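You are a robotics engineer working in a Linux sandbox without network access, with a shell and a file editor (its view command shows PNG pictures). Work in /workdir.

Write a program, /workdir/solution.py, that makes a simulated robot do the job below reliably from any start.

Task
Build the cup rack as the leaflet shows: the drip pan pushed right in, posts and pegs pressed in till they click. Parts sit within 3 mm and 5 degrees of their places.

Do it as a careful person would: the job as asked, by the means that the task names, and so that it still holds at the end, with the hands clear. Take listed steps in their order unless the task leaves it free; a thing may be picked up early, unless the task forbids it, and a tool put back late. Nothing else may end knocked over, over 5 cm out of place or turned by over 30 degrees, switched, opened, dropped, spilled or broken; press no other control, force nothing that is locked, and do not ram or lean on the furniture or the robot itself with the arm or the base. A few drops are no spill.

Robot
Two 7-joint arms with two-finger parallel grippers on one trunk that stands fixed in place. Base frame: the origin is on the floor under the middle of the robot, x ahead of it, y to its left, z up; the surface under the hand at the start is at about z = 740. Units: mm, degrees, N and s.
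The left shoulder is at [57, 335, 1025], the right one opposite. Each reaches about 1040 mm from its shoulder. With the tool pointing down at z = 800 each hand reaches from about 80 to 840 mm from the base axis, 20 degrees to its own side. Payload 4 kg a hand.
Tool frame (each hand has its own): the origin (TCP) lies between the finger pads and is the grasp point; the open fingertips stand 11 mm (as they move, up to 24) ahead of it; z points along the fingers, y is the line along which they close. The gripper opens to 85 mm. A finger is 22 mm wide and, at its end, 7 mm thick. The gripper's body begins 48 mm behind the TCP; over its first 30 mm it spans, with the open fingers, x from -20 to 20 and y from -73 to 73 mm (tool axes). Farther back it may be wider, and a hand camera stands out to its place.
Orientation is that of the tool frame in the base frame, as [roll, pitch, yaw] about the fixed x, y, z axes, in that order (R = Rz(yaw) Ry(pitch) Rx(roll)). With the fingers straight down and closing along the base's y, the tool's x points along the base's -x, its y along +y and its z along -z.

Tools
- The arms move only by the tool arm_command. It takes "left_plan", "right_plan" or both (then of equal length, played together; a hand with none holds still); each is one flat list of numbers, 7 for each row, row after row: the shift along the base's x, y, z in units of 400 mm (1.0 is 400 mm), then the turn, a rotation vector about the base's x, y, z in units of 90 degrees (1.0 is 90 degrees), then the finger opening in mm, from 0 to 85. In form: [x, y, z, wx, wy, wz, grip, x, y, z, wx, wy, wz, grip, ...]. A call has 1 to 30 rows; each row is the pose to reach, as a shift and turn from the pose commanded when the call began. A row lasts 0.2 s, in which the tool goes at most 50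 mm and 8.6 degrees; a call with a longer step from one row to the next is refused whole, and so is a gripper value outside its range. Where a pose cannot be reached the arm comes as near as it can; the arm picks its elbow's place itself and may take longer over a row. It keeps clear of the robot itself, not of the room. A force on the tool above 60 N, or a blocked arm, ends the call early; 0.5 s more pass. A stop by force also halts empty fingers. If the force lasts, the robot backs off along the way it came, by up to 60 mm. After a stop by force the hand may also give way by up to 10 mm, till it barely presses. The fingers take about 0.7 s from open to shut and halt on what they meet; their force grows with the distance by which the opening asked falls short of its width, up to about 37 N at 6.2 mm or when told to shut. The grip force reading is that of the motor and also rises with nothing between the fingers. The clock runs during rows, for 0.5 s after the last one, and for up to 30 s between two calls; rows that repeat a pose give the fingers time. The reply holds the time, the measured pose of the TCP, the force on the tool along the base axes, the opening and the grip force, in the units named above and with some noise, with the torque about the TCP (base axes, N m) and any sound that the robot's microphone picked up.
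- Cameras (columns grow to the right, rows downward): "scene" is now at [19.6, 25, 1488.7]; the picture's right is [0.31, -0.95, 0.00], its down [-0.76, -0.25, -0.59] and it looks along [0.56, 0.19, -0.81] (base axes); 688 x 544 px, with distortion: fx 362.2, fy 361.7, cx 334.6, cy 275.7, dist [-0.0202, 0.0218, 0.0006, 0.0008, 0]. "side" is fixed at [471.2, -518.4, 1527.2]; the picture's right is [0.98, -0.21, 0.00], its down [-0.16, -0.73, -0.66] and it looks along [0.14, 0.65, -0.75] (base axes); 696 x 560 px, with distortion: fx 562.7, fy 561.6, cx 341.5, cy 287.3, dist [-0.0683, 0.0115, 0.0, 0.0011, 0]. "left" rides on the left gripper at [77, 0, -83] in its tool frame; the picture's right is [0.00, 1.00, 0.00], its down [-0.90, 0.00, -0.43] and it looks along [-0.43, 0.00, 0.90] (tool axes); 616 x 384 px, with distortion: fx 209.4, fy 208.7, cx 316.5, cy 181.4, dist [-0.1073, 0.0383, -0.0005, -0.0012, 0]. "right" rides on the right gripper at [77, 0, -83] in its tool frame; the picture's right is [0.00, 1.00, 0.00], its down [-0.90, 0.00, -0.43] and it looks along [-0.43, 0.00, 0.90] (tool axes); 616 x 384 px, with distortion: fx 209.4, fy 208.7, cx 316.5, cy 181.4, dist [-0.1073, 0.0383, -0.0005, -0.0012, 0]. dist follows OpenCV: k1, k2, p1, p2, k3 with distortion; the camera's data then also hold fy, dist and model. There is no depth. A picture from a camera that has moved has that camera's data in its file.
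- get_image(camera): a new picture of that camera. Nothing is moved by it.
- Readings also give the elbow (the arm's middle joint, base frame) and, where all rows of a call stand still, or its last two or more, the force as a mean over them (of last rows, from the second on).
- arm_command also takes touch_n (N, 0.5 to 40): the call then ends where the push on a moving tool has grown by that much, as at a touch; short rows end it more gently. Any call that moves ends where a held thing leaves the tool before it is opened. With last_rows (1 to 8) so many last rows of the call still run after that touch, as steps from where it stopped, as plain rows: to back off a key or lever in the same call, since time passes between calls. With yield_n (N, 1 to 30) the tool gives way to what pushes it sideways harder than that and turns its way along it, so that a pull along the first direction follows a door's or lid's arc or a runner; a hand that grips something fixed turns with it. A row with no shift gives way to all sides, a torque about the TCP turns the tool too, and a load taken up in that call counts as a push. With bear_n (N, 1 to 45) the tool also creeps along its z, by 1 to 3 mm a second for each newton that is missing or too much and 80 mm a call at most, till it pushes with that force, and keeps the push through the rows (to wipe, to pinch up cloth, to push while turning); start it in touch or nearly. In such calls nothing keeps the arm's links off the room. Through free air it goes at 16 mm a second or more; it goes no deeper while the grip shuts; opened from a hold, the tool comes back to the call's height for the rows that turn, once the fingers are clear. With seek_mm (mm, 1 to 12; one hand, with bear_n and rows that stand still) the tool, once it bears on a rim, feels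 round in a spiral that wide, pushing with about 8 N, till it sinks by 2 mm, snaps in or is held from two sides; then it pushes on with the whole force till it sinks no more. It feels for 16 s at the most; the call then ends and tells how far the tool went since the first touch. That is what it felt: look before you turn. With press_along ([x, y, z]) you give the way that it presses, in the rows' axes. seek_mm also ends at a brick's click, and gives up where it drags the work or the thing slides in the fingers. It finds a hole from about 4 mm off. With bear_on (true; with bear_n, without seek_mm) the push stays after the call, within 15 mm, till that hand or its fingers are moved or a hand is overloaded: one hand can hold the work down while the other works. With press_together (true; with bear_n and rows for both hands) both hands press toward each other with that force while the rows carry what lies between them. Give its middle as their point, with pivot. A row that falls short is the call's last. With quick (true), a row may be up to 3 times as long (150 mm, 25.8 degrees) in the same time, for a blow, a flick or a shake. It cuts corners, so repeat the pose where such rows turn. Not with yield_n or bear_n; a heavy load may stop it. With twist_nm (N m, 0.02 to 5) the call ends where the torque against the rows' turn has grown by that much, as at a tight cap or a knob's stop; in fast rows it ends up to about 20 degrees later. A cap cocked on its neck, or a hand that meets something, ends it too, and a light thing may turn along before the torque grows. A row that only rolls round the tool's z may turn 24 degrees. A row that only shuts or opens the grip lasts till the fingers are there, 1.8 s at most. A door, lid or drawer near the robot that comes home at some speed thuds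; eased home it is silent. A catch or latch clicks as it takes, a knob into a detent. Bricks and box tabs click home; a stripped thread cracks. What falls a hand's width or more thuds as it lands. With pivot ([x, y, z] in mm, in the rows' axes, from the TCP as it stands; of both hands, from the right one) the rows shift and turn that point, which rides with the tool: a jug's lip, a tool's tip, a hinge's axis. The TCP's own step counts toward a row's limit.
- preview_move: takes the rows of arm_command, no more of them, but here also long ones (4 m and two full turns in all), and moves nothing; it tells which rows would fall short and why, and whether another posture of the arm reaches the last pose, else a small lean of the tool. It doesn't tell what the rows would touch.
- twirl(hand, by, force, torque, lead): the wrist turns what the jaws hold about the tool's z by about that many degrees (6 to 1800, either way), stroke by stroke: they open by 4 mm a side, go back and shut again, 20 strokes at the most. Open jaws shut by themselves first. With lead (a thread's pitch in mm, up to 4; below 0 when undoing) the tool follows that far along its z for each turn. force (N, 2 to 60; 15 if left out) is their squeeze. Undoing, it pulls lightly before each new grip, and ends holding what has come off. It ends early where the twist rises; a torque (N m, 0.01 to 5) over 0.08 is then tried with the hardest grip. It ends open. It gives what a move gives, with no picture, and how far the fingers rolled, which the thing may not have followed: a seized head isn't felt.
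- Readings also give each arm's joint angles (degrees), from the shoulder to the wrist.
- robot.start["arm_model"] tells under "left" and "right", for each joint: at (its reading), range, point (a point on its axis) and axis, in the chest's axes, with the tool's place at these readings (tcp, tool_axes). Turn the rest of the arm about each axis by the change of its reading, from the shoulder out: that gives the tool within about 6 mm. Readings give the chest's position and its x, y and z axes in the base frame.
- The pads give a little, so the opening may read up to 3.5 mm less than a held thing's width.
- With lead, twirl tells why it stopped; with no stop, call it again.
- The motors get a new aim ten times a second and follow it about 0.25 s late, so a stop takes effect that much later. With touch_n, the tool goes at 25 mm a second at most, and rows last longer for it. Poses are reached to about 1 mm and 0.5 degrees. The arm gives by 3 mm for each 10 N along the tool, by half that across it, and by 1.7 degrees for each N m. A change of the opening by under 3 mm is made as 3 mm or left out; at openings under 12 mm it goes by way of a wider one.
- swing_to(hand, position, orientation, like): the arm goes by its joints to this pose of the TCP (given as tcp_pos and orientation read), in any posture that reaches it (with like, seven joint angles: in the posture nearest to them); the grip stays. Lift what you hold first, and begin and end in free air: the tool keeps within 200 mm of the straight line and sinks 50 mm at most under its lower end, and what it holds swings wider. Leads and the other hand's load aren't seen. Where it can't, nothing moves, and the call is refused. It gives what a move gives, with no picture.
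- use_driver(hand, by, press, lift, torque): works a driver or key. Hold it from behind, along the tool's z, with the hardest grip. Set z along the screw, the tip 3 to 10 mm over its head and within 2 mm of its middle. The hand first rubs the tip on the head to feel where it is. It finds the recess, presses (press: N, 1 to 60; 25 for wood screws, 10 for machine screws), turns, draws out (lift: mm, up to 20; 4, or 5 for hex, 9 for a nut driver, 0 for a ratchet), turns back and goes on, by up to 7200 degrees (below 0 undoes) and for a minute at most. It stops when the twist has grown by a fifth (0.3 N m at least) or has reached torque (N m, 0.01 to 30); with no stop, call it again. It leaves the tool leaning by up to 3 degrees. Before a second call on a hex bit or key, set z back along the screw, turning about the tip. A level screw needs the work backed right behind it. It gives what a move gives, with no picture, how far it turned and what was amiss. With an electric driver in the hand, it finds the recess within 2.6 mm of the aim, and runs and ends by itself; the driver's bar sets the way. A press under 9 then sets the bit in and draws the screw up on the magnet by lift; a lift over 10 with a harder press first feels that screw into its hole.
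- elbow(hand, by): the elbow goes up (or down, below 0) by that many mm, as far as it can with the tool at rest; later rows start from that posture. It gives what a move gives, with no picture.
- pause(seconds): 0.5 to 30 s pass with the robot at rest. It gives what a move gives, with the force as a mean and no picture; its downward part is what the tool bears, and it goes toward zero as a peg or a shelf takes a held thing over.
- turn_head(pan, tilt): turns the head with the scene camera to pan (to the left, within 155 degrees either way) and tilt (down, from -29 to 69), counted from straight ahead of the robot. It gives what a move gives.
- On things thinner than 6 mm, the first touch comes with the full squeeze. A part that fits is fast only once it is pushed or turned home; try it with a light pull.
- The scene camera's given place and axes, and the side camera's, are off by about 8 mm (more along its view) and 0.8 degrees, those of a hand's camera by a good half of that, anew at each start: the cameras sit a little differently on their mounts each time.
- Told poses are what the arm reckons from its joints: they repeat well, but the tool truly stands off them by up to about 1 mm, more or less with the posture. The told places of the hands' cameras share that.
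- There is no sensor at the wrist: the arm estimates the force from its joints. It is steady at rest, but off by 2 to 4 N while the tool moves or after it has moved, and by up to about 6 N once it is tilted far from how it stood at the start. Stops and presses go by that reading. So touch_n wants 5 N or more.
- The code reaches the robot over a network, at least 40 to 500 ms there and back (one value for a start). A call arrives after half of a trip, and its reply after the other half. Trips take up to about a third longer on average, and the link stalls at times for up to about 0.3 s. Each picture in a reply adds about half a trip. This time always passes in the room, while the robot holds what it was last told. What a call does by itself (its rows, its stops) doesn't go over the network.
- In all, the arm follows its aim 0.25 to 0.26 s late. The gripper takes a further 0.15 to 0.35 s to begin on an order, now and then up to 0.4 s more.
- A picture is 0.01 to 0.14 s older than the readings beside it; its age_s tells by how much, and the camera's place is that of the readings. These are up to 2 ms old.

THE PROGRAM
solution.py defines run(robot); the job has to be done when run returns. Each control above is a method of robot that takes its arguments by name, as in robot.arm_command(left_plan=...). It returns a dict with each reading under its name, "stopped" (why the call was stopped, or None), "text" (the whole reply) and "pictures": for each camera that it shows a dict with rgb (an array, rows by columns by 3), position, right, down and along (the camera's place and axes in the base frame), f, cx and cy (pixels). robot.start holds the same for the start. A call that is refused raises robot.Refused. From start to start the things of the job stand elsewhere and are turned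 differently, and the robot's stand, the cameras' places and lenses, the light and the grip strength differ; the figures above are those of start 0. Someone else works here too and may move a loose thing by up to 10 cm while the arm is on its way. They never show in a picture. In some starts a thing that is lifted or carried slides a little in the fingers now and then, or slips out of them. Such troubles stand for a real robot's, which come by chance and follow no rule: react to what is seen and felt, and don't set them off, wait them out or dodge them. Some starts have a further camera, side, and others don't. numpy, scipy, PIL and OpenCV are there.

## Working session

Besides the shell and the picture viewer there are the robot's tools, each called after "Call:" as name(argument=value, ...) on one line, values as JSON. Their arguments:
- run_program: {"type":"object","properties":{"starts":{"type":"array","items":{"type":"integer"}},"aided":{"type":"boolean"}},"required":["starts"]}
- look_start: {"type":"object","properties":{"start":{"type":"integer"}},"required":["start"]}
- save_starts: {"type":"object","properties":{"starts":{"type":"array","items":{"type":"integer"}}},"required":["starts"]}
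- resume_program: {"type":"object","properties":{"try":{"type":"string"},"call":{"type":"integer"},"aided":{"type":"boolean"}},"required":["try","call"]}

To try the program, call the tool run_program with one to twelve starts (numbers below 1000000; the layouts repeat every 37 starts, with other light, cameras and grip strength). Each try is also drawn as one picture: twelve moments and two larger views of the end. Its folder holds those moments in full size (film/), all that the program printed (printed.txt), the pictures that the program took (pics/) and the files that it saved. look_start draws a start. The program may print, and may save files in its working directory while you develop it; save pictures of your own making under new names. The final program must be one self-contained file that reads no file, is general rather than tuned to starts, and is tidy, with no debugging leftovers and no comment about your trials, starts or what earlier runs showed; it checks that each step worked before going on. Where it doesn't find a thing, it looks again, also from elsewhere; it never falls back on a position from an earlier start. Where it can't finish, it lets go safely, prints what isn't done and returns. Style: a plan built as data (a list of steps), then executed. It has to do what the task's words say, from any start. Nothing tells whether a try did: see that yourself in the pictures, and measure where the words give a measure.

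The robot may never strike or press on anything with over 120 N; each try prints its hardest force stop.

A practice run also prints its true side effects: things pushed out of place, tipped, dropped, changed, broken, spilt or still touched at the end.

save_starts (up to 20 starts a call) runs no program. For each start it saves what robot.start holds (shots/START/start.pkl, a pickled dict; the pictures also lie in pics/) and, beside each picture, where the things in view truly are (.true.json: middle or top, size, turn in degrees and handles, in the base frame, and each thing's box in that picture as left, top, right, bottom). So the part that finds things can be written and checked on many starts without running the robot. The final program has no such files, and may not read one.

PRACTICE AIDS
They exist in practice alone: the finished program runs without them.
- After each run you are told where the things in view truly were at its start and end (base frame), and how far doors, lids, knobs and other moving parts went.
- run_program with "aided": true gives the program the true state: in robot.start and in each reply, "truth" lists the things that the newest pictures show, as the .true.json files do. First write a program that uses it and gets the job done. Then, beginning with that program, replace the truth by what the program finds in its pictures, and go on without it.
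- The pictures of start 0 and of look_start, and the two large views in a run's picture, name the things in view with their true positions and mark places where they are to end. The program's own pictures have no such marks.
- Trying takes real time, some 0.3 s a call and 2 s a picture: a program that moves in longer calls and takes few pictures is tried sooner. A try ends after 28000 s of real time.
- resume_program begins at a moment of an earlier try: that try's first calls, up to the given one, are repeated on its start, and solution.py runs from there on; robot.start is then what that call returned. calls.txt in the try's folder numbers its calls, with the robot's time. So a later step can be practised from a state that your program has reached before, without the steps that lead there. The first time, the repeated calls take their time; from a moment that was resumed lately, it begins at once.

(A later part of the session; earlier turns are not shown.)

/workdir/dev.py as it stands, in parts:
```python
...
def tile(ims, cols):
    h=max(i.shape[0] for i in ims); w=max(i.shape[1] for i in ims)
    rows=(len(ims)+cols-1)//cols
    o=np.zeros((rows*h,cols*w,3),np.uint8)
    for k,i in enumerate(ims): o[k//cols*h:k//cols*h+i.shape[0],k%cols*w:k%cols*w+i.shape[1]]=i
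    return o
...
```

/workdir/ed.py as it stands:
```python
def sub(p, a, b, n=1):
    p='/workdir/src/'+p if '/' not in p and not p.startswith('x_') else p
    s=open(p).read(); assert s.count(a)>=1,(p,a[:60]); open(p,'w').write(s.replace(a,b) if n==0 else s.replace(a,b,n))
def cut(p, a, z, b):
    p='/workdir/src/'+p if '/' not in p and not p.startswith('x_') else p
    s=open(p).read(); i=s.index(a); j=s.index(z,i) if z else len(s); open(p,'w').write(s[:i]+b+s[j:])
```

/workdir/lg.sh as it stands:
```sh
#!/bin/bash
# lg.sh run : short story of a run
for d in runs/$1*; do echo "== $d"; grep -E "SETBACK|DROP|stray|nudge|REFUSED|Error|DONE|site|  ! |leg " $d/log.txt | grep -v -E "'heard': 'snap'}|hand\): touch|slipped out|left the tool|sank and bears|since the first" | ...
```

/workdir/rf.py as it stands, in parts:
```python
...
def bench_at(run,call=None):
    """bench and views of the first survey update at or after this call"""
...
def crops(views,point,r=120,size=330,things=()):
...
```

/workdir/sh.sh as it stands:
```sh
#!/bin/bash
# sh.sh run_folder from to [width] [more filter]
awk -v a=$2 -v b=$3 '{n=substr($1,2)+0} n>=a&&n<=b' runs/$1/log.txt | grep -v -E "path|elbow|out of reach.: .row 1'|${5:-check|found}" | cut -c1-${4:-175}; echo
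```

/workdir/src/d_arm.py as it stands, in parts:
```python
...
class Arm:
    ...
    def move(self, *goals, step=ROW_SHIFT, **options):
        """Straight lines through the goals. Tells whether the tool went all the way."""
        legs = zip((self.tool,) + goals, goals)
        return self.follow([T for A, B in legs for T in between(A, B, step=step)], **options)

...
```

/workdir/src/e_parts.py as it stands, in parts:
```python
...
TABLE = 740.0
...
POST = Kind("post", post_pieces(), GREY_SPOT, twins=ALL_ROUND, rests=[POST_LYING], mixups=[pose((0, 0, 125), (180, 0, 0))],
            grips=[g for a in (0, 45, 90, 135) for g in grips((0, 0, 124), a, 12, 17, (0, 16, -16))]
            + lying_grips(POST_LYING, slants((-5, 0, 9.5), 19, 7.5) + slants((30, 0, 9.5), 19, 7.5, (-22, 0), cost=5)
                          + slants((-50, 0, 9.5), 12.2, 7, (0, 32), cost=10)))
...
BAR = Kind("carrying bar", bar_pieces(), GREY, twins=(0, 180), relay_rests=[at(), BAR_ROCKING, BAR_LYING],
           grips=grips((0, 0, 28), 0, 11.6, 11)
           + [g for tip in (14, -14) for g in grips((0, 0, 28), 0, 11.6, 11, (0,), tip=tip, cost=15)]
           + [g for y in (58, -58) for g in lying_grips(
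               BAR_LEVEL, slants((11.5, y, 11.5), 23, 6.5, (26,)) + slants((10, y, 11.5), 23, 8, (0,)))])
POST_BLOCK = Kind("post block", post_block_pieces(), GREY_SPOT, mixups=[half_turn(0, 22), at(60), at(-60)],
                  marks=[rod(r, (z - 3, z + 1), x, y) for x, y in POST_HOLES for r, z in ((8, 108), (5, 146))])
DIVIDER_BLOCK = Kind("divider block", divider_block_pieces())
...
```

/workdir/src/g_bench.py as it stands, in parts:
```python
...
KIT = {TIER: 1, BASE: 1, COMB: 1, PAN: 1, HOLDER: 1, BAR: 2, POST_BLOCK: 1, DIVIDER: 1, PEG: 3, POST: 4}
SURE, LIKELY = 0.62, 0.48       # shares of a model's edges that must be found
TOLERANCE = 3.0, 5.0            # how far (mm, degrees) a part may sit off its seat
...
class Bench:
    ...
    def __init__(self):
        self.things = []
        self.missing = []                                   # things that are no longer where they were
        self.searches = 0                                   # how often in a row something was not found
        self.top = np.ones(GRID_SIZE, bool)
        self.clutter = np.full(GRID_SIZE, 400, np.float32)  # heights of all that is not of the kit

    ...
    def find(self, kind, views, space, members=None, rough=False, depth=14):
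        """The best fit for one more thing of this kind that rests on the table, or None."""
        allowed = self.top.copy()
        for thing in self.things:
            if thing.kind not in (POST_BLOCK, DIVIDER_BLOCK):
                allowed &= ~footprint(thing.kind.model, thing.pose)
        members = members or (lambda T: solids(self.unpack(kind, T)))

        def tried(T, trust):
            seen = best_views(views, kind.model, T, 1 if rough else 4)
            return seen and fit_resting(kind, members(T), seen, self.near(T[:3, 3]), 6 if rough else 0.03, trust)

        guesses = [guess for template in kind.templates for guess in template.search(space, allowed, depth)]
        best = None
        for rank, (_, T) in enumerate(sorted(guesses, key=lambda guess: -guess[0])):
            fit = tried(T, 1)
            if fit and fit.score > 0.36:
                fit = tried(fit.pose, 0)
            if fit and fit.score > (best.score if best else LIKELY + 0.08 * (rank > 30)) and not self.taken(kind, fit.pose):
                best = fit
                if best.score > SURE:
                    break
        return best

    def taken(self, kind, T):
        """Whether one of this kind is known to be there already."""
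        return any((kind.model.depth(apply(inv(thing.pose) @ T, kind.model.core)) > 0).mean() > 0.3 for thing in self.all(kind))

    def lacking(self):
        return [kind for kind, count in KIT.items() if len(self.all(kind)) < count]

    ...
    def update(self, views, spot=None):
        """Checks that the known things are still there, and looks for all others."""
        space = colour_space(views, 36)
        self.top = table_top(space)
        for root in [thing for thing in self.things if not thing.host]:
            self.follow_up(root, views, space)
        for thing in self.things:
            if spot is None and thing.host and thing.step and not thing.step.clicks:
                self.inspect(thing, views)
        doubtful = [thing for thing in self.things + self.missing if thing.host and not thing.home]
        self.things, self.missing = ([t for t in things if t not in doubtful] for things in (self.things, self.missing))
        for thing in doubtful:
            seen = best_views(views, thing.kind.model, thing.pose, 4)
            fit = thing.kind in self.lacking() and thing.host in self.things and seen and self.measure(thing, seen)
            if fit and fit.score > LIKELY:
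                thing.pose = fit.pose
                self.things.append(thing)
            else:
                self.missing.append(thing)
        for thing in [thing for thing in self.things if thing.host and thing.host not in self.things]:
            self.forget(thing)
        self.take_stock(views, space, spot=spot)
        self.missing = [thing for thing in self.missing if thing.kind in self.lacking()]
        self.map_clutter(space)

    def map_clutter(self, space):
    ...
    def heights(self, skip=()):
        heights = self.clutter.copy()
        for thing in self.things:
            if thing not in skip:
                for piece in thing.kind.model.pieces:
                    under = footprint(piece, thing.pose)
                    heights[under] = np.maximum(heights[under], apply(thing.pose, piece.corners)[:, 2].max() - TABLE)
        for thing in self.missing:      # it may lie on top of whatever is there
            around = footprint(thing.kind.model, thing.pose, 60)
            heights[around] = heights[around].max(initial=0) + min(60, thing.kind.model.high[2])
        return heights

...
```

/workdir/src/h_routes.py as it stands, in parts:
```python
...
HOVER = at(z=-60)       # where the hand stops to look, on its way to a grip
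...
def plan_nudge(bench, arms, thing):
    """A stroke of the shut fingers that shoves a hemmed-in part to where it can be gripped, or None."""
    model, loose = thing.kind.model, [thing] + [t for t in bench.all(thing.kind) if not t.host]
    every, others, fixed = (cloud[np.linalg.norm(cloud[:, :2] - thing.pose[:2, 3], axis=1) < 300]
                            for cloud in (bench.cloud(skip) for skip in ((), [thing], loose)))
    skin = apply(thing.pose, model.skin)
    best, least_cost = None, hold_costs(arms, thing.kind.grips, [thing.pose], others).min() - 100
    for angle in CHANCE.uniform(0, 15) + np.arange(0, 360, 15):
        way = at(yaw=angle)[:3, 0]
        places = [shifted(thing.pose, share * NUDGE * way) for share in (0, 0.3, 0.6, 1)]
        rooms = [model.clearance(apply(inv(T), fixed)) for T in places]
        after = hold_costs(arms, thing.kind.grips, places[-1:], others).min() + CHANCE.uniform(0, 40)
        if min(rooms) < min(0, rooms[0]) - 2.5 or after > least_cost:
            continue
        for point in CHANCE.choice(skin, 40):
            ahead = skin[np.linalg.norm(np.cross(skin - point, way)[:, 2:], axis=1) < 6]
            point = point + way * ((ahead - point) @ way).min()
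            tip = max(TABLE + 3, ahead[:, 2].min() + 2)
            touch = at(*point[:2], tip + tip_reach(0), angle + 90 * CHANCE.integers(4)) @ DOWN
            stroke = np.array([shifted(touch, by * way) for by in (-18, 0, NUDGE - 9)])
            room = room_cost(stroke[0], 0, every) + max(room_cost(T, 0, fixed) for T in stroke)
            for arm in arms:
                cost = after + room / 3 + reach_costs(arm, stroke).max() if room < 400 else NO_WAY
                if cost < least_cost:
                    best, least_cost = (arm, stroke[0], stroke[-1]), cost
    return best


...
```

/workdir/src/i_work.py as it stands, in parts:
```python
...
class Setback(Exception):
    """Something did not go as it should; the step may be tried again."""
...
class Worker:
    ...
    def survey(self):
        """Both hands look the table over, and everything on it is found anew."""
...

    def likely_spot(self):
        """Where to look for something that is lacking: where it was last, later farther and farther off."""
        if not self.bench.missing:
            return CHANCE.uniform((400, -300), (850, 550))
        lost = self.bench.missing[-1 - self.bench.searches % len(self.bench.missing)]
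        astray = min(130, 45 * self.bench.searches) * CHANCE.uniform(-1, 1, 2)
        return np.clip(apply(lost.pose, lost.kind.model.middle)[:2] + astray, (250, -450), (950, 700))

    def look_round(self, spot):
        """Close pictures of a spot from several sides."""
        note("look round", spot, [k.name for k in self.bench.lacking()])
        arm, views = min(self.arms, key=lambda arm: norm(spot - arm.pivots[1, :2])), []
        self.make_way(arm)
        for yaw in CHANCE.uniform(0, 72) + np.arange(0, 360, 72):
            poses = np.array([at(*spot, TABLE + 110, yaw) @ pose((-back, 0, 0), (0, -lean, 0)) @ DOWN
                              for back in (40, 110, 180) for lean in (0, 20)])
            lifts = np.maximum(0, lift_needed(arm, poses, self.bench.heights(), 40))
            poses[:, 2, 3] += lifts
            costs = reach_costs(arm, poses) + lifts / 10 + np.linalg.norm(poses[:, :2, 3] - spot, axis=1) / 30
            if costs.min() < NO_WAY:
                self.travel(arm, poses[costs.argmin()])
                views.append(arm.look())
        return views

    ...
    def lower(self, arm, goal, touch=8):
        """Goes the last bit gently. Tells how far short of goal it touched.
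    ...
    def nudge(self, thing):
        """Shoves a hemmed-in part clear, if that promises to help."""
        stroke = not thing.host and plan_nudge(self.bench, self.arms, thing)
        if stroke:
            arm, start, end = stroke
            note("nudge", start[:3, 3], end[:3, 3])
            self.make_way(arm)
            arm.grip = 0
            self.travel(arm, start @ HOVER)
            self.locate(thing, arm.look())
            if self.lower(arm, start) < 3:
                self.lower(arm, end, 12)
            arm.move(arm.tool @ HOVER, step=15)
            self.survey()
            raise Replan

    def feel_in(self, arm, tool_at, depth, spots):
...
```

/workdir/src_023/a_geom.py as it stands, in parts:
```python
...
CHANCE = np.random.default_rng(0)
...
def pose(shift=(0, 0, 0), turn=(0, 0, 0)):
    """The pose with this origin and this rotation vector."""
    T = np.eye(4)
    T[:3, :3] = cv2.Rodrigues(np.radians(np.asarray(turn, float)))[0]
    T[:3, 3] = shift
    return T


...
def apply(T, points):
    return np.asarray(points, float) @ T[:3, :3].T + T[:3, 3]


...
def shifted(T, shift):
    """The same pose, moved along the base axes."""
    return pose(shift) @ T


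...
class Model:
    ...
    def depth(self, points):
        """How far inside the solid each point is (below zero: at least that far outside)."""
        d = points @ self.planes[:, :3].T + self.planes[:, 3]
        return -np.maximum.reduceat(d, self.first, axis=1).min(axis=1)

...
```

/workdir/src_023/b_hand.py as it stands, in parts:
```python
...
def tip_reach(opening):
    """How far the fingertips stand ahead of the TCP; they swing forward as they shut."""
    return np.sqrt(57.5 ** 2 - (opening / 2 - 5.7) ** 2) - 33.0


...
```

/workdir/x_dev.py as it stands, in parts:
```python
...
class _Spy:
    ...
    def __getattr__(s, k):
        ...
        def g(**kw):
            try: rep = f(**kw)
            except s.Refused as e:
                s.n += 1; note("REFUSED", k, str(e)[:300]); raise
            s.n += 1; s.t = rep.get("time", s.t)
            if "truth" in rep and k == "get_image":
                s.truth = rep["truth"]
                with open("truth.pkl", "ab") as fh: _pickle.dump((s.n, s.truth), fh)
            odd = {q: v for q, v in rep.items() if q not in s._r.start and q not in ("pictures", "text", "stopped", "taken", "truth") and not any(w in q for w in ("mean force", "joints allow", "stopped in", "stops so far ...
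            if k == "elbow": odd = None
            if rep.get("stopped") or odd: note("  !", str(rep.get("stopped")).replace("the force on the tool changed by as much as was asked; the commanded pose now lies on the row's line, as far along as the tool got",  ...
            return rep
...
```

Call:
run_program(starts=[19,3,7,13,24,30], aided=true)

```text
start 19: the program ran to its end; ended at 1987 s after 1014 calls; force stops 0; side effects: none; picture: runs/027_start19/film.png
truly, at the start (base frame, mm): cup rack base middle [544.0, 203.0, 768.0], turned 56.0 degrees; drip pan middle [722.0, -107.0, 755.0], turned -91.0 degrees; saucer comb middle [676.0, 593.0, 763.0], turned -72.0 degrees; chopstick holder middle [774.0, -266.0, 780.0], turned -79.0 degrees; divider middle [584.0, 17.0, 789.0], turned -92.0 degrees; upper tier middle [402.0, 512.0, 752.0], turned 129.0 degrees; carrying bar middle [711.0, 306.0, 757.0], turned 172.0 degrees; carrying bar middle [726.0, 140.0, 757.0], turned 167.0 degrees; rack post middle [597.0, -49.0, 816.0], turned 93.0 degrees; rack post middle [600.0, -109.0, 816.0], turned 93.0 degrees; rack post middle [603.0, -169.0, 816.0], turned 93.0 degrees; rack post middle [606.0, -229.0, 816.0], turned 93.0 degrees; cup peg middle [490.0, -52.0, 748.0], turned 168.0 degrees; cup peg middle [501.0, -147.0, 748.0], turned -134.0 degrees; cup peg middle [553.0, -275.0, 748.0], turned -95.0 degrees; post block middle [580.0, -140.0, 752.0], turned -87.0 degrees
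truly, at the end (base frame, mm): cup rack base middle [337.0, 140.0, 768.0], turned 89.0 degrees; drip pan middle [352.0, 140.0, 759.0], turned 89.0 degrees; saucer comb middle [338.0, 139.0, 791.0], turned -91.0 degrees; chopstick holder middle [338.0, 259.0, 785.0], turned 89.0 degrees; divider middle [339.0, 263.0, 794.0], turned -91.0 degrees; upper tier middle [336.0, 139.0, 893.0], turned 89.0 degrees; carrying bar middle [338.0, 247.0, 922.0], turned 89.0 degrees; carrying bar middle [336.0, 31.0, 922.0], turned 89.0 degrees; rack post middle [396.0, 247.0, 848.0], turned -91.0 degrees; rack post middle [277.0, 32.0, 848.0], turned -91.0 degrees; rack post middle [280.0, 248.0, 848.0], turned 30.0 degrees; rack post middle [393.0, 31.0, 848.0], turned 141.0 degrees; cup peg middle [337.0, 199.0, 919.0], turned 141.0 degrees; cup peg middle [336.0, 139.0, 919.0], turned -147.0 degrees; cup peg middle [336.0, 79.0, 919.0], turned 104.0 degrees; sealing ring middle [544.0, -495.0, 754.0], turned 90.0 degrees

start 3: the program ran to its end; ended at 1355 s after 729 calls; force stops 0; side effects: none; picture: runs/027_start3/film.png
truly, at the start (base frame, mm): cup rack base middle [617.0, 81.0, 768.0], turned -90.0 degrees; drip pan middle [724.0, -215.0, 755.0], turned -90.0 degrees; saucer comb middle [804.0, 427.0, 763.0], turned -119.0 degrees; chopstick holder middle [712.0, -361.0, 780.0], turned -68.0 degrees; divider middle [481.0, -43.0, 789.0], turned -51.0 degrees; upper tier middle [536.0, 460.0, 752.0], turned 73.0 degrees; carrying bar middle [410.0, 121.0, 757.0], turned -130.0 degrees; carrying bar middle [749.0, 45.0, 757.0], turned -11.0 degrees; rack post middle [597.0, -159.0, 816.0], turned 95.0 degrees; rack post middle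 [602.0, -218.0, 816.0], turned 95.0 degrees; rack post middle [607.0, -278.0, 816.0], turned 95.0 degrees; rack post middle [613.0, -338.0, 816.0], turned 95.0 degrees; cup peg middle [519.0, -223.0, 748.0], turned -170.0 degrees; cup peg middle [559.0, -252.0, 782.0], turned 95.0 degrees; cup peg middle [473.0, -289.0, 748.0], turned 102.0 degrees; slotted block middle [481.0, -43.0, 752.0], turned -51.0 degrees
truly, at the end (base frame, mm): cup rack base middle [361.0, 18.0, 768.0], turned -129.0 degrees; drip pan middle [350.0, 28.0, 759.0], turned -129.0 degrees; saucer comb middle [362.0, 19.0, 791.0], turned -129.0 degrees; chopstick holder middle [285.0, -74.0, 785.0], turned -129.0 degrees; divider middle [284.0, -77.0, 794.0], turned -129.0 degrees; upper tier middle [536.0, 460.0, 752.0], turned 73.0 degrees; carrying bar middle [348.0, -229.0, 757.0], turned -180.0 degrees; carrying bar middle [749.0, 45.0, 757.0], turned -11.0 degrees; rack post middle [474.0, 66.0, 848.0], turned 51.0 degrees; rack post middle [338.0, -102.0, 848.0], turned 51.0 degrees; rack post middle [496.0, 143.0, 812.0], turned 61.0 degrees; rack post middle [248.0, -29.0, 848.0], turned 51.0 degrees; cup peg middle [519.0, -223.0, 748.0], turned -170.0 degrees; cup peg middle [559.0, -252.0, 782.0], turned 95.0 degrees; cup peg middle [473.0, -289.0, 748.0], turned 102.0 degrees; sealing ring middle [544.0, -595.0, 754.0], turned 90.0 degrees
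Not done: post
Not done: upper tier
Not done: peg
Not done: peg
Not done: peg
Not done: carrying bar
Not done: carrying bar

start 7: the program ran to its end; ended at 1502 s after 745 calls; force stops 0; side effects: none; picture: runs/027_start7/film.png
truly, at the start (base frame, mm): cup rack base middle [619.0, 195.0, 768.0], turned -90.0 degrees; drip pan middle [740.0, -109.0, 755.0], turned -99.0 degrees; saucer comb middle [658.0, 446.0, 763.0], turned -87.0 degrees; chopstick holder middle [764.0, -262.0, 780.0], turned -102.0 degrees; divider middle [426.0, 74.0, 789.0], turned -95.0 degrees; upper tier middle [488.0, 470.0, 752.0], turned 90.0 degrees; carrying bar middle [758.0, 295.0, 757.0], turned -174.0 degrees; carrying bar middle [753.0, 75.0, 757.0], turned 16.0 degrees; rack post middle [616.0, -54.0, 816.0], turned 86.0 degrees; rack post middle [612.0, -114.0, 816.0], turned 86.0 degrees; rack post middle [608.0, -174.0, 816.0], turned 86.0 degrees; rack post middle [605.0, -234.0, 816.0], turned 86.0 degrees; cup peg middle [366.0, 32.0, 748.0], turned -129.0 degrees; cup peg middle [445.0, -174.0, 748.0], turned -138.0 degrees; cup peg middle [478.0, -244.0, 748.0], turned -82.0 degrees; post block middle [588.0, -143.0, 752.0], turned -94.0 degrees
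truly, at the end (base frame, mm): cup rack base middle [403.0, 263.0, 768.0], turned -40.0 degrees; drip pan middle [392.0, 251.0, 759.0], turned -40.0 degrees; saucer comb middle [403.0, 261.0, 791.0], turned 140.0 degrees; chopstick holder middle [494.0, 186.0, 785.0], turned -40.0 degrees; divider middle [498.0, 183.0, 794.0], turned -40.0 degrees; upper tier middle [403.0, 262.0, 893.0], turned -40.0 degrees; carrying bar middle [320.0, 332.0, 922.0], turned 140.0 degrees; carrying bar middle [485.0, 192.0, 922.0], turned -40.0 degrees; rack post middle [357.0, 376.0, 848.0], turned -35.0 degrees; rack post middle [448.0, 149.0, 848.0], turned 140.0 degrees; rack post middle [523.0, 237.0, 848.0], turned -10.0 degrees; rack post middle [283.0, 288.0, 848.0], turned -70.0 degrees; cup peg middle [403.0, 262.0, 919.0], turned 142.0 degrees; cup peg middle [449.0, 223.0, 919.0], turned -35.0 degrees; cup peg middle [357.0, 301.0, 919.0], turned -53.0 degrees; sealing ring middle [544.0, -495.0, 754.0], turned 90.0 degrees

start 13: the program ran to its end; ended at 6411 s after 2915 calls; force stops 0; side effects: none; picture: runs/027_start13/film.png
truly, at the start (base frame, mm): cup rack base middle [515.0, 151.0, 768.0], turned -178.0 degrees; drip pan middle [765.0, -120.0, 755.0], turned -92.0 degrees; saucer comb middle [733.0, 580.0, 763.0], turned 89.0 degrees; chopstick holder middle [796.0, -266.0, 780.0], turned -101.0 degrees; divider middle [647.0, 8.0, 789.0], turned -102.0 degrees; upper tier middle [512.0, 412.0, 752.0], turned 107.0 degrees; carrying bar middle [703.0, 141.0, 757.0], turned 2.0 degrees; carrying bar middle [756.0, 305.0, 757.0], turned -25.0 degrees; rack post middle [651.0, -92.0, 816.0], turned 92.0 degrees; rack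 post middle [653.0, -152.0, 816.0], turned 92.0 degrees; rack post middle [655.0, -212.0, 816.0], turned 92.0 degrees; rack post middle [658.0, -272.0, 816.0], turned 92.0 degrees; cup peg middle [498.0, -92.0, 748.0], turned -148.0 degrees; cup peg middle [577.0, -190.0, 748.0], turned -162.0 degrees; cup peg middle [501.0, -198.0, 748.0], turned 163.0 degrees; sealing ring middle [594.0, -345.0, 754.0], turned 90.0 degrees
truly, at the end (base frame, mm): cup rack base middle [461.0, 143.0, 768.0], turned -29.0 degrees; drip pan middle [452.0, 130.0, 759.0], turned -30.0 degrees; saucer comb middle [461.0, 143.0, 791.0], turned -29.0 degrees; chopstick holder middle [565.0, 84.0, 785.0], turned -29.0 degrees; divider middle [599.0, 35.0, 741.0], turned -6.0 degrees; upper tier middle [512.0, 412.0, 752.0], turned 107.0 degrees; carrying bar middle [704.0, 141.0, 757.0], turned 1.0 degrees; carrying bar middle [756.0, 305.0, 757.0], turned -25.0 degrees; rack post middle [651.0, -92.0, 816.0], turned 92.0 degrees; rack post middle [653.0, -152.0, 816.0], turned 92.0 degrees; rack post middle [655.0, -212.0, 816.0], turned 92.0 degrees; rack post middle [658.0, -272.0, 816.0], turned 92.0 degrees; cup peg middle [498.0, -92.0, 748.0], turned -148.0 degrees; cup peg middle [577.0, -190.0, 748.0], turned -162.0 degrees; cup peg middle [501.0, -198.0, 748.0], turned 163.0 degrees; sealing ring middle [594.0, -495.0, 754.0], turned 90.0 degrees
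Not done: divider
Not done: post
Not done: post
Not done: post
Not done: post
Not done: upper tier
Not done: peg
Not done: peg
Not done: peg
Not done: carrying bar
Not done: carrying bar

start 24: the program ran to its end; ended at 1889 s after 936 calls; force stops 0; side effects: none; picture: runs/027_start24/film.png
truly, at the start (base frame, mm): cup rack base middle [579.0, 215.0, 768.0], turned 90.0 degrees; drip pan middle [809.0, -124.0, 755.0], turned -86.0 degrees; saucer comb middle [895.0, 522.0, 763.0], turned 179.0 degrees; chopstick holder middle [758.0, -262.0, 780.0], turned -90.0 degrees; divider middle [688.0, 4.0, 789.0], turned -75.0 degrees; upper tier middle [559.0, 487.0, 752.0], turned -141.0 degrees; carrying bar middle [686.0, 136.0, 757.0], turned 179.0 degrees; carrying bar middle [784.0, 172.0, 757.0], turned -162.0 degrees; rack post middle [659.0, -67.0, 816.0], turned 90.0 degrees; rack post middle [659.0, -127.0, 816.0], turned 90.0 degrees; rack post middle [659.0, -187.0, 816.0], turned 90.0 degrees; rack post middle [659.0, -247.0, 816.0], turned 90.0 degrees; cup peg middle [613.0, -97.0, 782.0], turned 90.0 degrees; cup peg middle [480.0, -130.0, 748.0], turned -128.0 degrees; cup peg middle [507.0, -244.0, 748.0], turned 111.0 degrees; post block middle [637.0, -157.0, 752.0], turned -90.0 degrees
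truly, at the end (base frame, mm): cup rack base middle [397.0, 99.0, 768.0], turned 81.0 degrees; drip pan middle [412.0, 98.0, 759.0], turned 81.0 degrees; saucer comb middle [395.0, 100.0, 791.0], turned -99.0 degrees; chopstick holder middle [418.0, 216.0, 785.0], turned 81.0 degrees; divider middle [419.0, 220.0, 794.0], turned 81.0 degrees; upper tier middle [397.0, 99.0, 893.0], turned -99.0 degrees; carrying bar middle [380.0, -8.0, 922.0], turned 81.0 degrees; carrying bar middle [414.0, 205.0, 922.0], turned 81.0 degrees; rack post middle [322.0, 2.0, 848.0], turned -99.0 degrees; rack post middle [357.0, 215.0, 848.0], turned -99.0 degrees; rack post middle [436.0, -17.0, 848.0], turned -40.0 degrees; rack post middle [471.0, 196.0, 848.0], turned -100.0 degrees; cup peg middle [407.0, 158.0, 919.0], turned 99.0 degrees; cup peg middle [387.0, 39.0, 919.0], turned 85.0 degrees; cup peg middle [397.0, 99.0, 919.0], turned 92.0 degrees; sealing ring middle [594.0, -495.0, 754.0], turned 90.0 degrees

start 30: the program ran to its end; ended at 953 s after 500 calls; force stops 0; side effects: none; picture: runs/027_start30/film.png
truly, at the start (base frame, mm): cup rack base middle [449.0, 153.0, 768.0], turned 125.0 degrees; drip pan middle [737.0, -246.0, 755.0], turned -105.0 degrees; saucer comb middle [774.0, 464.0, 763.0], turned -81.0 degrees; chopstick holder middle [445.0, -208.0, 780.0], turned 132.0 degrees; divider middle [494.0, -51.0, 789.0], turned -71.0 degrees; upper tier middle [516.0, 448.0, 752.0], turned -21.0 degrees; carrying bar middle [678.0, 205.0, 757.0], turned 151.0 degrees; carrying bar middle [620.0, -61.0, 757.0], turned -93.0 degrees; rack post middle [597.0, -179.0, 816.0], turned 93.0 degrees; rack post middle [601.0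, -239.0, 816.0], turned 93.0 degrees; rack post middle [604.0, -299.0, 816.0], turned 93.0 degrees; rack post middle [608.0, -359.0, 816.0], turned 93.0 degrees; cup peg middle [479.0, -110.0, 748.0], turned 49.0 degrees; cup peg middle [490.0, -230.0, 748.0], turned -78.0 degrees; cup peg middle [560.0, -332.0, 782.0], turned 93.0 degrees; post block middle [581.0, -270.0, 752.0], turned -87.0 degrees
truly, at the end (base frame, mm): cup rack base middle [359.0, 120.0, 768.0], turned 80.0 degrees; drip pan middle [374.0, 117.0, 759.0], turned 80.0 degrees; saucer comb middle [359.0, 120.0, 791.0], turned -99.0 degrees; chopstick holder middle [380.0, 238.0, 785.0], turned 80.0 degrees; divider middle [380.0, 242.0, 794.0], turned 80.0 degrees; upper tier middle [359.0, 119.0, 893.0], turned -100.0 degrees; carrying bar middle [377.0, 226.0, 922.0], turned 80.0 degrees; carrying bar middle [341.0, 13.0, 922.0], turned -100.0 degrees; rack post middle [320.0, 236.0, 848.0], turned -99.0 degrees; rack post middle [434.0, 217.0, 848.0], turned -100.0 degrees; rack post middle [398.0, 4.0, 848.0], turned 31.0 degrees; rack post middle [284.0, 23.0, 848.0], turned -100.0 degrees; cup peg middle [349.0, 60.0, 919.0], turned 93.0 degrees; cup peg middle [359.0, 119.0, 919.0], turned -16.0 degrees; cup peg middle [369.0, 179.0, 919.0], turned 18.0 degrees; sealing ring middle [544.0, -595.0, 754.0], turned 90.0 degrees
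```

```bash
cd /workdir; ./lg.sh 027_start3 110 | head -32; ./lg.sh 027_start13 110 | awk 'NR<34'; grep -l leant runs/027*/log.txt
```

```text
== runs/027_start3

  #22 site 32 [420 80] -130 | base ..
  #75 X base is not where it was | .drip .
  #138 DROP saucer comb [678 254 772] [805 427 740] | .sauc .
  #194 DROP chopstick holder [467 -128 798] [712 -362 740] | 
  #234 stray chopstick holder 0 0 [437 -112 780] [0 -0 1] | .chop .divi .post .post .post .
  #329 DROP post [496 141 760] [605 -276 744] | 
  #367 stray post 0 0 [496 143 812] [0 0 1] | 
  #367 X no post is to be seen | 
  #404 stray post 0 0 [496 143 812] [0 -0 1] | .
  #411 X fingers do not get hold of the post | 
  #446 stray post 0 0 [287 -101 836] [-0 0 0] | 
  #446 X no post is to be seen | 
  #481 stray post 0 0 [301 -90 847] [-0 -0 0] | 
  #481 X no post is to be seen | 
  #516 stray post 0 0 [172 -341 778] [0 -0 -0] | 
  #516 X no post is to be seen | 
  #552 stray post 0 0 [288 -95 823] [0 -0 0] | 
  #552 X no post is to be seen | 
  #585 stray post 0 0 [186 -279 805] [0 -0 0] | 
  #585 X no post is to be seen | 
  #619 stray post 0 0 [285 -94 825] [-0 0 0] | 
  #619 X no post is to be seen | 
  #657 stray post 0 0 [570 -400 811] [0 0 -0] | 
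  #657 X no post is to be seen | 
  #691 stray post 0 0 [291 -82 837] [0 0 1] | 
  #691 X no post is to be seen | 
  #727 stray post 0 0 [612 -253 826] [0 0 -0] | 
  #727 X no post is to be seen | 
== runs/027_start30

== runs/027_start13

  #22 site 18 [460 140] -30 | base ..drip .sauc .
  #104 DROP chopstick holder [748 -53 787] [795 -265 740] | ..chop .
  #175 DROP divider [639 43 793] [647 9 744] | .
  #199 nudge [667 82 769] [646 127 769] | .
  #231 nudge [668 83 769] [647 127 769] | .
  #275 DROP divider [665 88 849] [676 191 741] | .
  #314 nudge [635 83 769] [605 44 769] | .
  #342 nudge [636 82 769] [605 44 769] | .
  #373 nudge [634 85 769] [610 42 769] | .
  #403 nudge [633 85 769] [610 42 769] | .
  #433 nudge [634 83 769] [604 45 769] | .
  #462 nudge [632 86 769] [615 41 769] | .
  #492 nudge [634 91 769] [614 47 769] | .
  #521 nudge [633 86 769] [613 41 769] | 
  #553 X divider does not get to its place | .
  #575 nudge [635 90 769] [605 51 769] | .
  #605 nudge [636 83 769] [610 42 769] | .
  #635 nudge [637 88 769] [607 49 769] | .
  #665 nudge [635 90 769] [608 49 769] | .
  #695 nudge [636 83 769] [607 43 769] | .
  #724 nudge [632 93 769] [612 48 769] | .
  #755 nudge [634 85 769] [611 41 769] | .
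  #786 nudge [634 92 769] [616 46 769] | 
  #816 X divider does not get to its place | .
  #839 nudge [633 92 769] [613 47 769] | .^.
  #902 nudge [636 83 769] [606 44 769] | .
  #932 nudge [636 63 769] [600 30 769] | .
  #962 nudge [634 85 769] [608 43 769] | .
  #991 nudge [635 83 769] [608 43 769] | .
  #1021 nudge [636 78 769] [604 40 769] | .
  #1050 nudge [636 83 769] [608 42 769] | 
```

```bash
cd /workdir; ./sh.sh 027_start3 325 482 170 "check|measure|inspect|travel|true-est"; ./sh.sh 027_start13 275 345 170 "check|measure|inspect|true-est" | grep -v "travel right \[[0-9]*.0 -[0-9]*.0 10"; python3 rf.py 027_start13 314,315,316 400
```

```text
#326 585s hold post 0.45 1 0.54 [1.9 1.1 0.5] [-0.4 0.8 0.0] 12.60
#326 585s vantage 421.38 421.38
#329 593s DROP post [496.2 141.6 760.0] [605.2 -276.3 744.0]
#329 593s SETBACK the post has slipped out of the fingers
#354 622s look round [495.6 141.8] ['post']
#367 658s found carrying bar 0.60 [749.3 44.2 740.0] 168.64 [0.0 0.0 1.0]
#367 658s stray post 0.46 0.26 [496.5 143.3 812.4] [0.0 0.0 1.0]
#367 658s SETBACK no post is to be seen
#391 708s look round [498.3 124.1] ['post']
#404 743s found peg 0.56 [520.4 -189.2 749.9] -96.04 [1.0 0.0 -0.1]
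#404 743s stray post 0.49 0.28 [496.5 143.2 812.3] [0.0 -0.0 1.0]
#404 743s found post 0.49 [347.9 -299.1 749.5] -87.95 [1.0 -0.0 0.0]
#404 743s leg post 127.43 left [16.9 0.0 77.0] 0.00 7
#406 773s locate post 0.59 [2.6 -0.9 0.0 -0.0 -0.0 -1.7]
#408 776s lower [-0.6 0.1 0.4] [0.0 -0.7 3.1]
#409 778s grip 11.50 [-0.6 -0.8 2.6] 39.50
#411 780s SETBACK the fingers do not get hold of the post
#433 804s look round [348.0 -228.1] ['post']
#446 832s stray post 0.16 0.20 [287.9 -101.6 836.7] [-0.3 0.3 0.9]
#446 832s SETBACK no post is to be seen
#468 867s look round [356.0 -242.0] ['post']
#481 896s stray post 0.16 0.18 [301.9 -90.3 847.3] [-0.4 -0.0 0.9]
#481 896s SETBACK no post is to be seen

#275 560s travel left [397.3 -130.2 781.1] (299.59 170.85) [19.4 64.2 2.7 34.6 -16.4 98.4 -38.7]
#275 560s DROP divider [665.7 88.0 849.1] [676.3 191.9 741.5]
#275 560s SETBACK the divider has slipped out of the fingers
#279 572s travel left [380.0 230.0 1010.0] (0.54 0.33) [-16.1 9.2 -37.8 105.8 5.9 67.3 156.4]
#300 597s look round [623.6 71.9] ['divider']
#304 619s travel left [528.7 -81.0 850.0] (0.97 0.39) [31.1 54.9 -23.8 59.5 20.8 69.5 68.5]
#306 623s travel left [649.4 41.4 935.2] (0.15 0.21) [23.0 55.1 -9.8 39.5 8.0 85.9 20.8]
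#308 627s travel left [660.7 87.0 935.2] (0.97 0.51) [23.4 52.8 3.8 43.4 -2.6 83.8 -43.1]
#310 630s travel left [610.5 251.5 850.0] (0.63 0.33) [17.9 44.3 18.1 79.4 -15.1 58.7 -90.8]
#313 642s travel left [448.8 114.9 866.7] (0.64 0.21) [2.2 29.4 -42.4 120.9 61.3 31.5 103.7]
#314 642s found divider 0.83 [602.9 79.6 741.5] 173.89 [0.0 -1.0 0.0]
#314 642s leg divider 1004.46 left [-5.3 0.0 100.4] 90.00 0
#314 642s nudge [635.2 83.7 769.2] [605.2 44.9 769.2]
#316 661s travel left [635.2 83.7 829.2] (0.58 0.23) [25.5 53.9 5.5 61.3 -4.9 64.8 17.5]
#317 661s locate divider 0.72 [-0.5 -0.4 -0.0 0.0 -0.0 -0.1]
#318 665s lower [-0.2 -0.5 0.1] [-1.4 0.0 -1.3]
#319 668s lower [-0.2 0.2 0.0] [0.1 -0.5 -1.7]
#321 674s travel left [380.0 230.0 1010.0] (1.08 0.46) [-6.1 7.6 -26.3 106.2 3.9 66.9 158.1]
#342 700s leg divider 1004.46 left [-5.3 0.0 100.4] 90.00 0
#342 700s nudge [636.2 82.8 769.2] [605.4 44.8 769.2]
Traceback (most recent call last):
  File "/workdir/rf.py", line 52, in <module>
    cv2.imwrite('v/a.png',tile(ims,3 if len(ims)>4 else 2))
                          ~~~~^^^^^^^^^^^^^^^^^^^^^^^^^^^^
  File "/workdir/dev.py", line 14, in tile
    h=max(i.shape[0] for i in ims); w=max(i.shape[1] for i in ims)
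ValueError: max() iterable argument is empty
```

```bash
cd /workdir; grep -E "^#(354|367|391|404|433) " runs/027_start3/log.txt | grep -E "bar|post" | grep -v measure | cut -c1-120; python3 - <<'E'
from rf import *
b,views=bench_at('027_start3',404)
for t in b.things:
    if t.kind in (BAR,POST): print(t.kind.name,apply(t.pose,t.kind.model.middle).round(),t.pose[2,:3].round(1))
ims=crops(views,np.array([496,143,812.]),100,300)[:3]+crops(views,np.array([348,-229,757.]),100,300)[:2]
cv2.imwrite('v/a.png',tile(ims,5))
E
```

```text
#354 622s check carrying bar 0.66 [0.4 -0.4 0.0 -0.0 0.0 -0.2]
#354 622s check carrying bar 0.78 [0.1 0.2 -0.0 -0.0 0.0 0.0]
#354 622s check post block 0.83 [0.1 -0.1 -0.0 0.0 0.0 0.1]
#354 622s check post 0.36 [1.2 1.5 -0.0 -0.0 0.0 -2.5]
#354 622s look round [495.6 141.8] ['post']
#367 658s check carrying bar 0.60 [0.6 -0.7 0.0 0.0 -0.0 0.0]
#367 658s check carrying bar 0.78 [0.0 0.0 -0.0 -0.0 0.0 -0.0]
#367 658s check post block 0.83 [-0.0 0.0 -0.0 0.0 0.0 0.0]
#367 658s found carrying bar 0.60 [749.3 44.2 740.0] 168.64 [0.0 0.0 1.0]
#367 658s stray post 0.46 0.26 [496.5 143.3 812.4] [0.0 0.0 1.0]
#367 658s SETBACK no post is to be seen
#391 708s check carrying bar 0.79 [-0.3 0.0 -0.0 0.0 0.0 0.1]
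#391 708s check post block 0.82 [-0.1 0.1 -0.0 0.0 0.0 -0.0]
#391 708s check carrying bar 0.74 [-0.3 1.0 0.0 -0.0 -0.0 0.1]
#391 708s look round [498.3 124.1] ['post']
#404 743s check carrying bar 0.79 [0.0 0.0 -0.0 0.0 0.0 -0.0]
#404 743s check post block 0.82 [-0.0 -0.0 -0.0 0.0 0.0 -0.0]
#404 743s check carrying bar 0.72 [0.6 -0.7 0.0 -0.0 -0.0 0.1]
#404 743s stray post 0.49 0.28 [496.5 143.2 812.3] [0.0 -0.0 1.0]
#404 743s found post 0.49 [347.9 -299.1 749.5] -87.95 [1.0 -0.0 0.0]
#404 743s leg post 127.43 left [16.9 0.0 77.0] 0.00 7
#433 804s check carrying bar 0.78 [-1.9 0.1 -0.0 0.0 0.0 -0.2]
#433 804s check post block 0.82 [0.5 -0.0 -0.0 0.0 0.0 -0.0]
#433 804s check carrying bar 0.73 [-0.1 0.8 0.0 0.0 -0.0 0.0]
#433 804s check post 0.46 [-2.4 0.1 0.0 -0.0 0.0 -3.7]
#433 804s look round [348.0 -228.1] ['post']
carrying bar [ 349. -228.  757.] [-0. -0.  1.]
post [474.  66. 848.] [ 0. -0.  1.]
post [ 338. -102.  848.] [ 0. -0.  1.]
post [248. -28. 848.] [ 0. -0.  1.]
carrying bar [750.  45. 757.] [0. 0. 1.]
post [ 345. -227.  750.] [ 1. -0.  0.]
```

View /workdir/v/a.png

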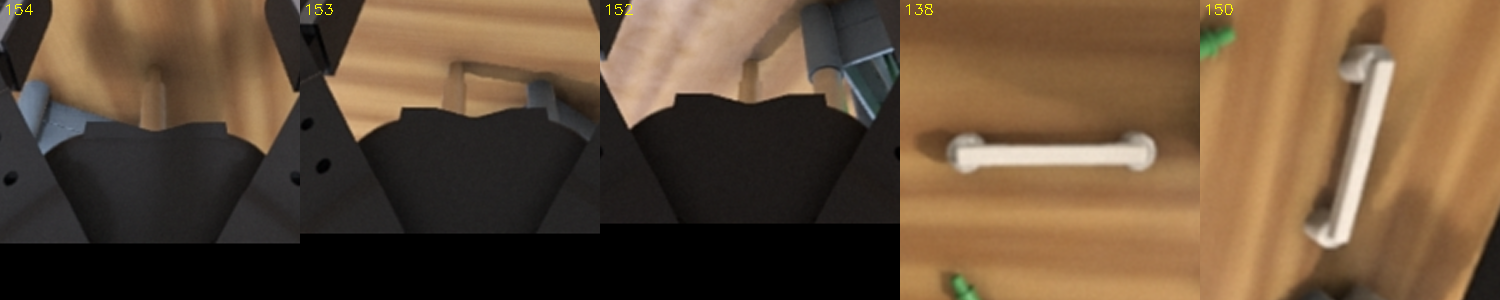

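```bash
cd /workdir; python3 - <<'E'
from ed import *
cut('g_bench.py','    def taken(self, kind, T):','    def lacking','''    def taken(self, kind, T):
        """Whether a known part is in the place that this one would fill."""
        return any((thing.kind.model.depth(apply(inv(thing.pose) @ T, kind.model.core)) > 0).mean() > 0.08
                   for thing in self.things if thing.kind not in BLOCKS)

''')
sub('g_bench.py','if thing.kind not in (POST_BLOCK, DIVIDER_BLOCK):','if thing.kind not in BLOCKS:')
sub('g_bench.py','''SURE, LIKELY =''','''BLOCKS = POST_BLOCK, DIVIDER_BLOCK
SURE, LIKELY =''')
sub('g_bench.py','''            heights[around] = heights[around].max(initial=0) + min(60, thing.kind.model.high[2])
''','''            tall = thing.kind.model.high[2]
            heights[around] = max(tall, heights[around].max(initial=0) + min(60, tall))
''')
sub('g_bench.py','''        self.searches = 0   ''','''        self.haunts = []                                    # (kind, pose) of all that ever went missing
        self.searches = 0   ''')
sub('g_bench.py','''        self.missing = [thing for thing in self.missing if thing.kind in self.lacking()]
''','''        self.missing = [thing for thing in self.missing if thing.kind in self.lacking()]
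        self.haunts += [thing for thing in self.missing if thing not in self.haunts]
''')
sub('g_bench.py','# (kind, pose) of all that ever went missing','# all that have ever stayed missing for a whole look')
cut('i_work.py','    def likely_spot(self):','    def look_round','''    def likely_spot(self):
        """Where to look for something that is lacking: where such a thing was lost, later farther and farther off."""
        lost, searches = [thing for thing in self.bench.haunts if thing.kind in self.bench.lacking()], self.bench.searches
        if not lost:
            return CHANCE.uniform((400, -300), (850, 550))
        thing = lost[-1 - searches % len(lost)]
        astray = min(130, 45 * searches // len(lost)) * CHANCE.uniform(-1, 1, 2)
        return np.clip(apply(thing.pose, thing.kind.model.middle)[:2] + astray, (250, -450), (950, 700))

''')
sub('i_work.py','''            if self.lower(arm, start) < 3:
                self.lower(arm, end, 12)
            arm.move(arm.tool @ HOVER, step=15)
            self.survey()
            raise Replan
''','''            dig = (0, 0, -3 * (start[2, 3] - tip_reach(0) < TABLE + 1))
            if self.lower(arm, shifted(start, dig)) < 3 - dig[2]:
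                self.lower(arm, shifted(end, dig), 12)
            arm.move(arm.tool @ HOVER, step=15)
            raise Setback(f"the {thing.kind.name} was hemmed in")
''')
sub('h_routes.py','''            tip = max(TABLE + 3, ahead[:, 2].min() + 2)
''','''            tip = max(TABLE + 3, ahead[:, 2].min() + 2) if ahead[:, 2].max() > TABLE + 7 else TABLE + 0.5
''')
sub('x_dev.py','''            try: rep = f(**kw)
''','''            if s.n > 1150: raise RuntimeError("too many calls")
            try: rep = f(**kw)
''')
E
grep -n "lost = \|lost\[" src/g_bench.py; ./lg.sh 027_start19 90 | grep -v "  #.* stray"; ./lg.sh 027_start24 90 | grep -v "  #.* stray";  ./lg.sh 027_start7 90 | grep -v "  #.* stray"
```

```text
163:            lost = [thing for thing in self.missing if thing.kind is kind]
172:                    stray = fit_stray(kind, lost[-1].pose, spot, views, near, self.top, self.clutter)
== runs/027_start19

  #24 site 13 [340 140] 90 | base ..drip .sauc .
  #102 DROP chopstick holder [258 216 835] [773 -265 740] | 
  #188 DROP divider [583 17 780] [583 17 744] | 
  #237 DROP divider [583 17 779] [583 17 744] | 
  #361 DROP post [594 -231 780] [606 -228 744] | 
  #400 X no post is to be seen | 
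  #459 X upper tier is not where it was | .
  #495 ! None {'heard': 'thud'} | 
  #496 DROP upper tier [499 206 939] [317 482 740] | .uppe ..
  #565 DROP peg [456 195 869] [499 100 740] | 
  #617 DROP peg [462 208 771] [461 208 749] | .
  #674 DROP peg [462 208 770] [464 211 749] | ..peg ...peg ..
  #840 DROP peg [523 115 762] [499 162 749] | ..peg .
  #914 DROP carrying bar [336 247 951] [710 306 740] | 
== runs/027_start24

  #22 site 14 [400 100] 80 | base .drip .
  #71 DROP saucer comb [595 139 796] [895 522 740] | 
  #219 DROP chopstick holder [778 -76 751] [757 -262 740] | .
  #255 DROP chopstick holder [755 51 779] [779 -75 740] | .chop .
  #310 DROP divider [598 70 751] [689 4 744] | 
  #396 DROP post [602 -167 786] [659 -187 744] | 
  #468 X no post is to be seen | 
  #633 ! None {'heard': 'thud'} | 
  #634 DROP peg [389 -23 927] [502 -80 740] | 
  #719 X fingers do not get hold of the carrying bar | .
  #753 ! None {'heard': 'thud'} | 
  #754 DROP carrying bar [416 215 950] [614 121 740] | 
  #829 X carrying bar is not where it was | 
== runs/027_start7

  #25 site 72 [400 260] -40 | base ..drip .sauc .
  #110 X chopstick holder is not where it was | .chop .
  #163 ! None {'heard': 'thud'} | 
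  #164 DROP divider [501 125 847] [425 73 744] | 
  #289 DROP post [597 199 752] [615 -54 744] | 
  #396 ! None {'heard': 'thud'} | 
  #397 DROP upper tier [510 344 937] [488 469 740] | 
  #518 DROP peg [379 19 751] [529 40 740] | .peg ..peg .
  #613 DROP carrying bar [659 115 752] [752 74 740] | .
  #652 DROP carrying bar [513 178 950] [658 115 740] | .carr .carr 
```

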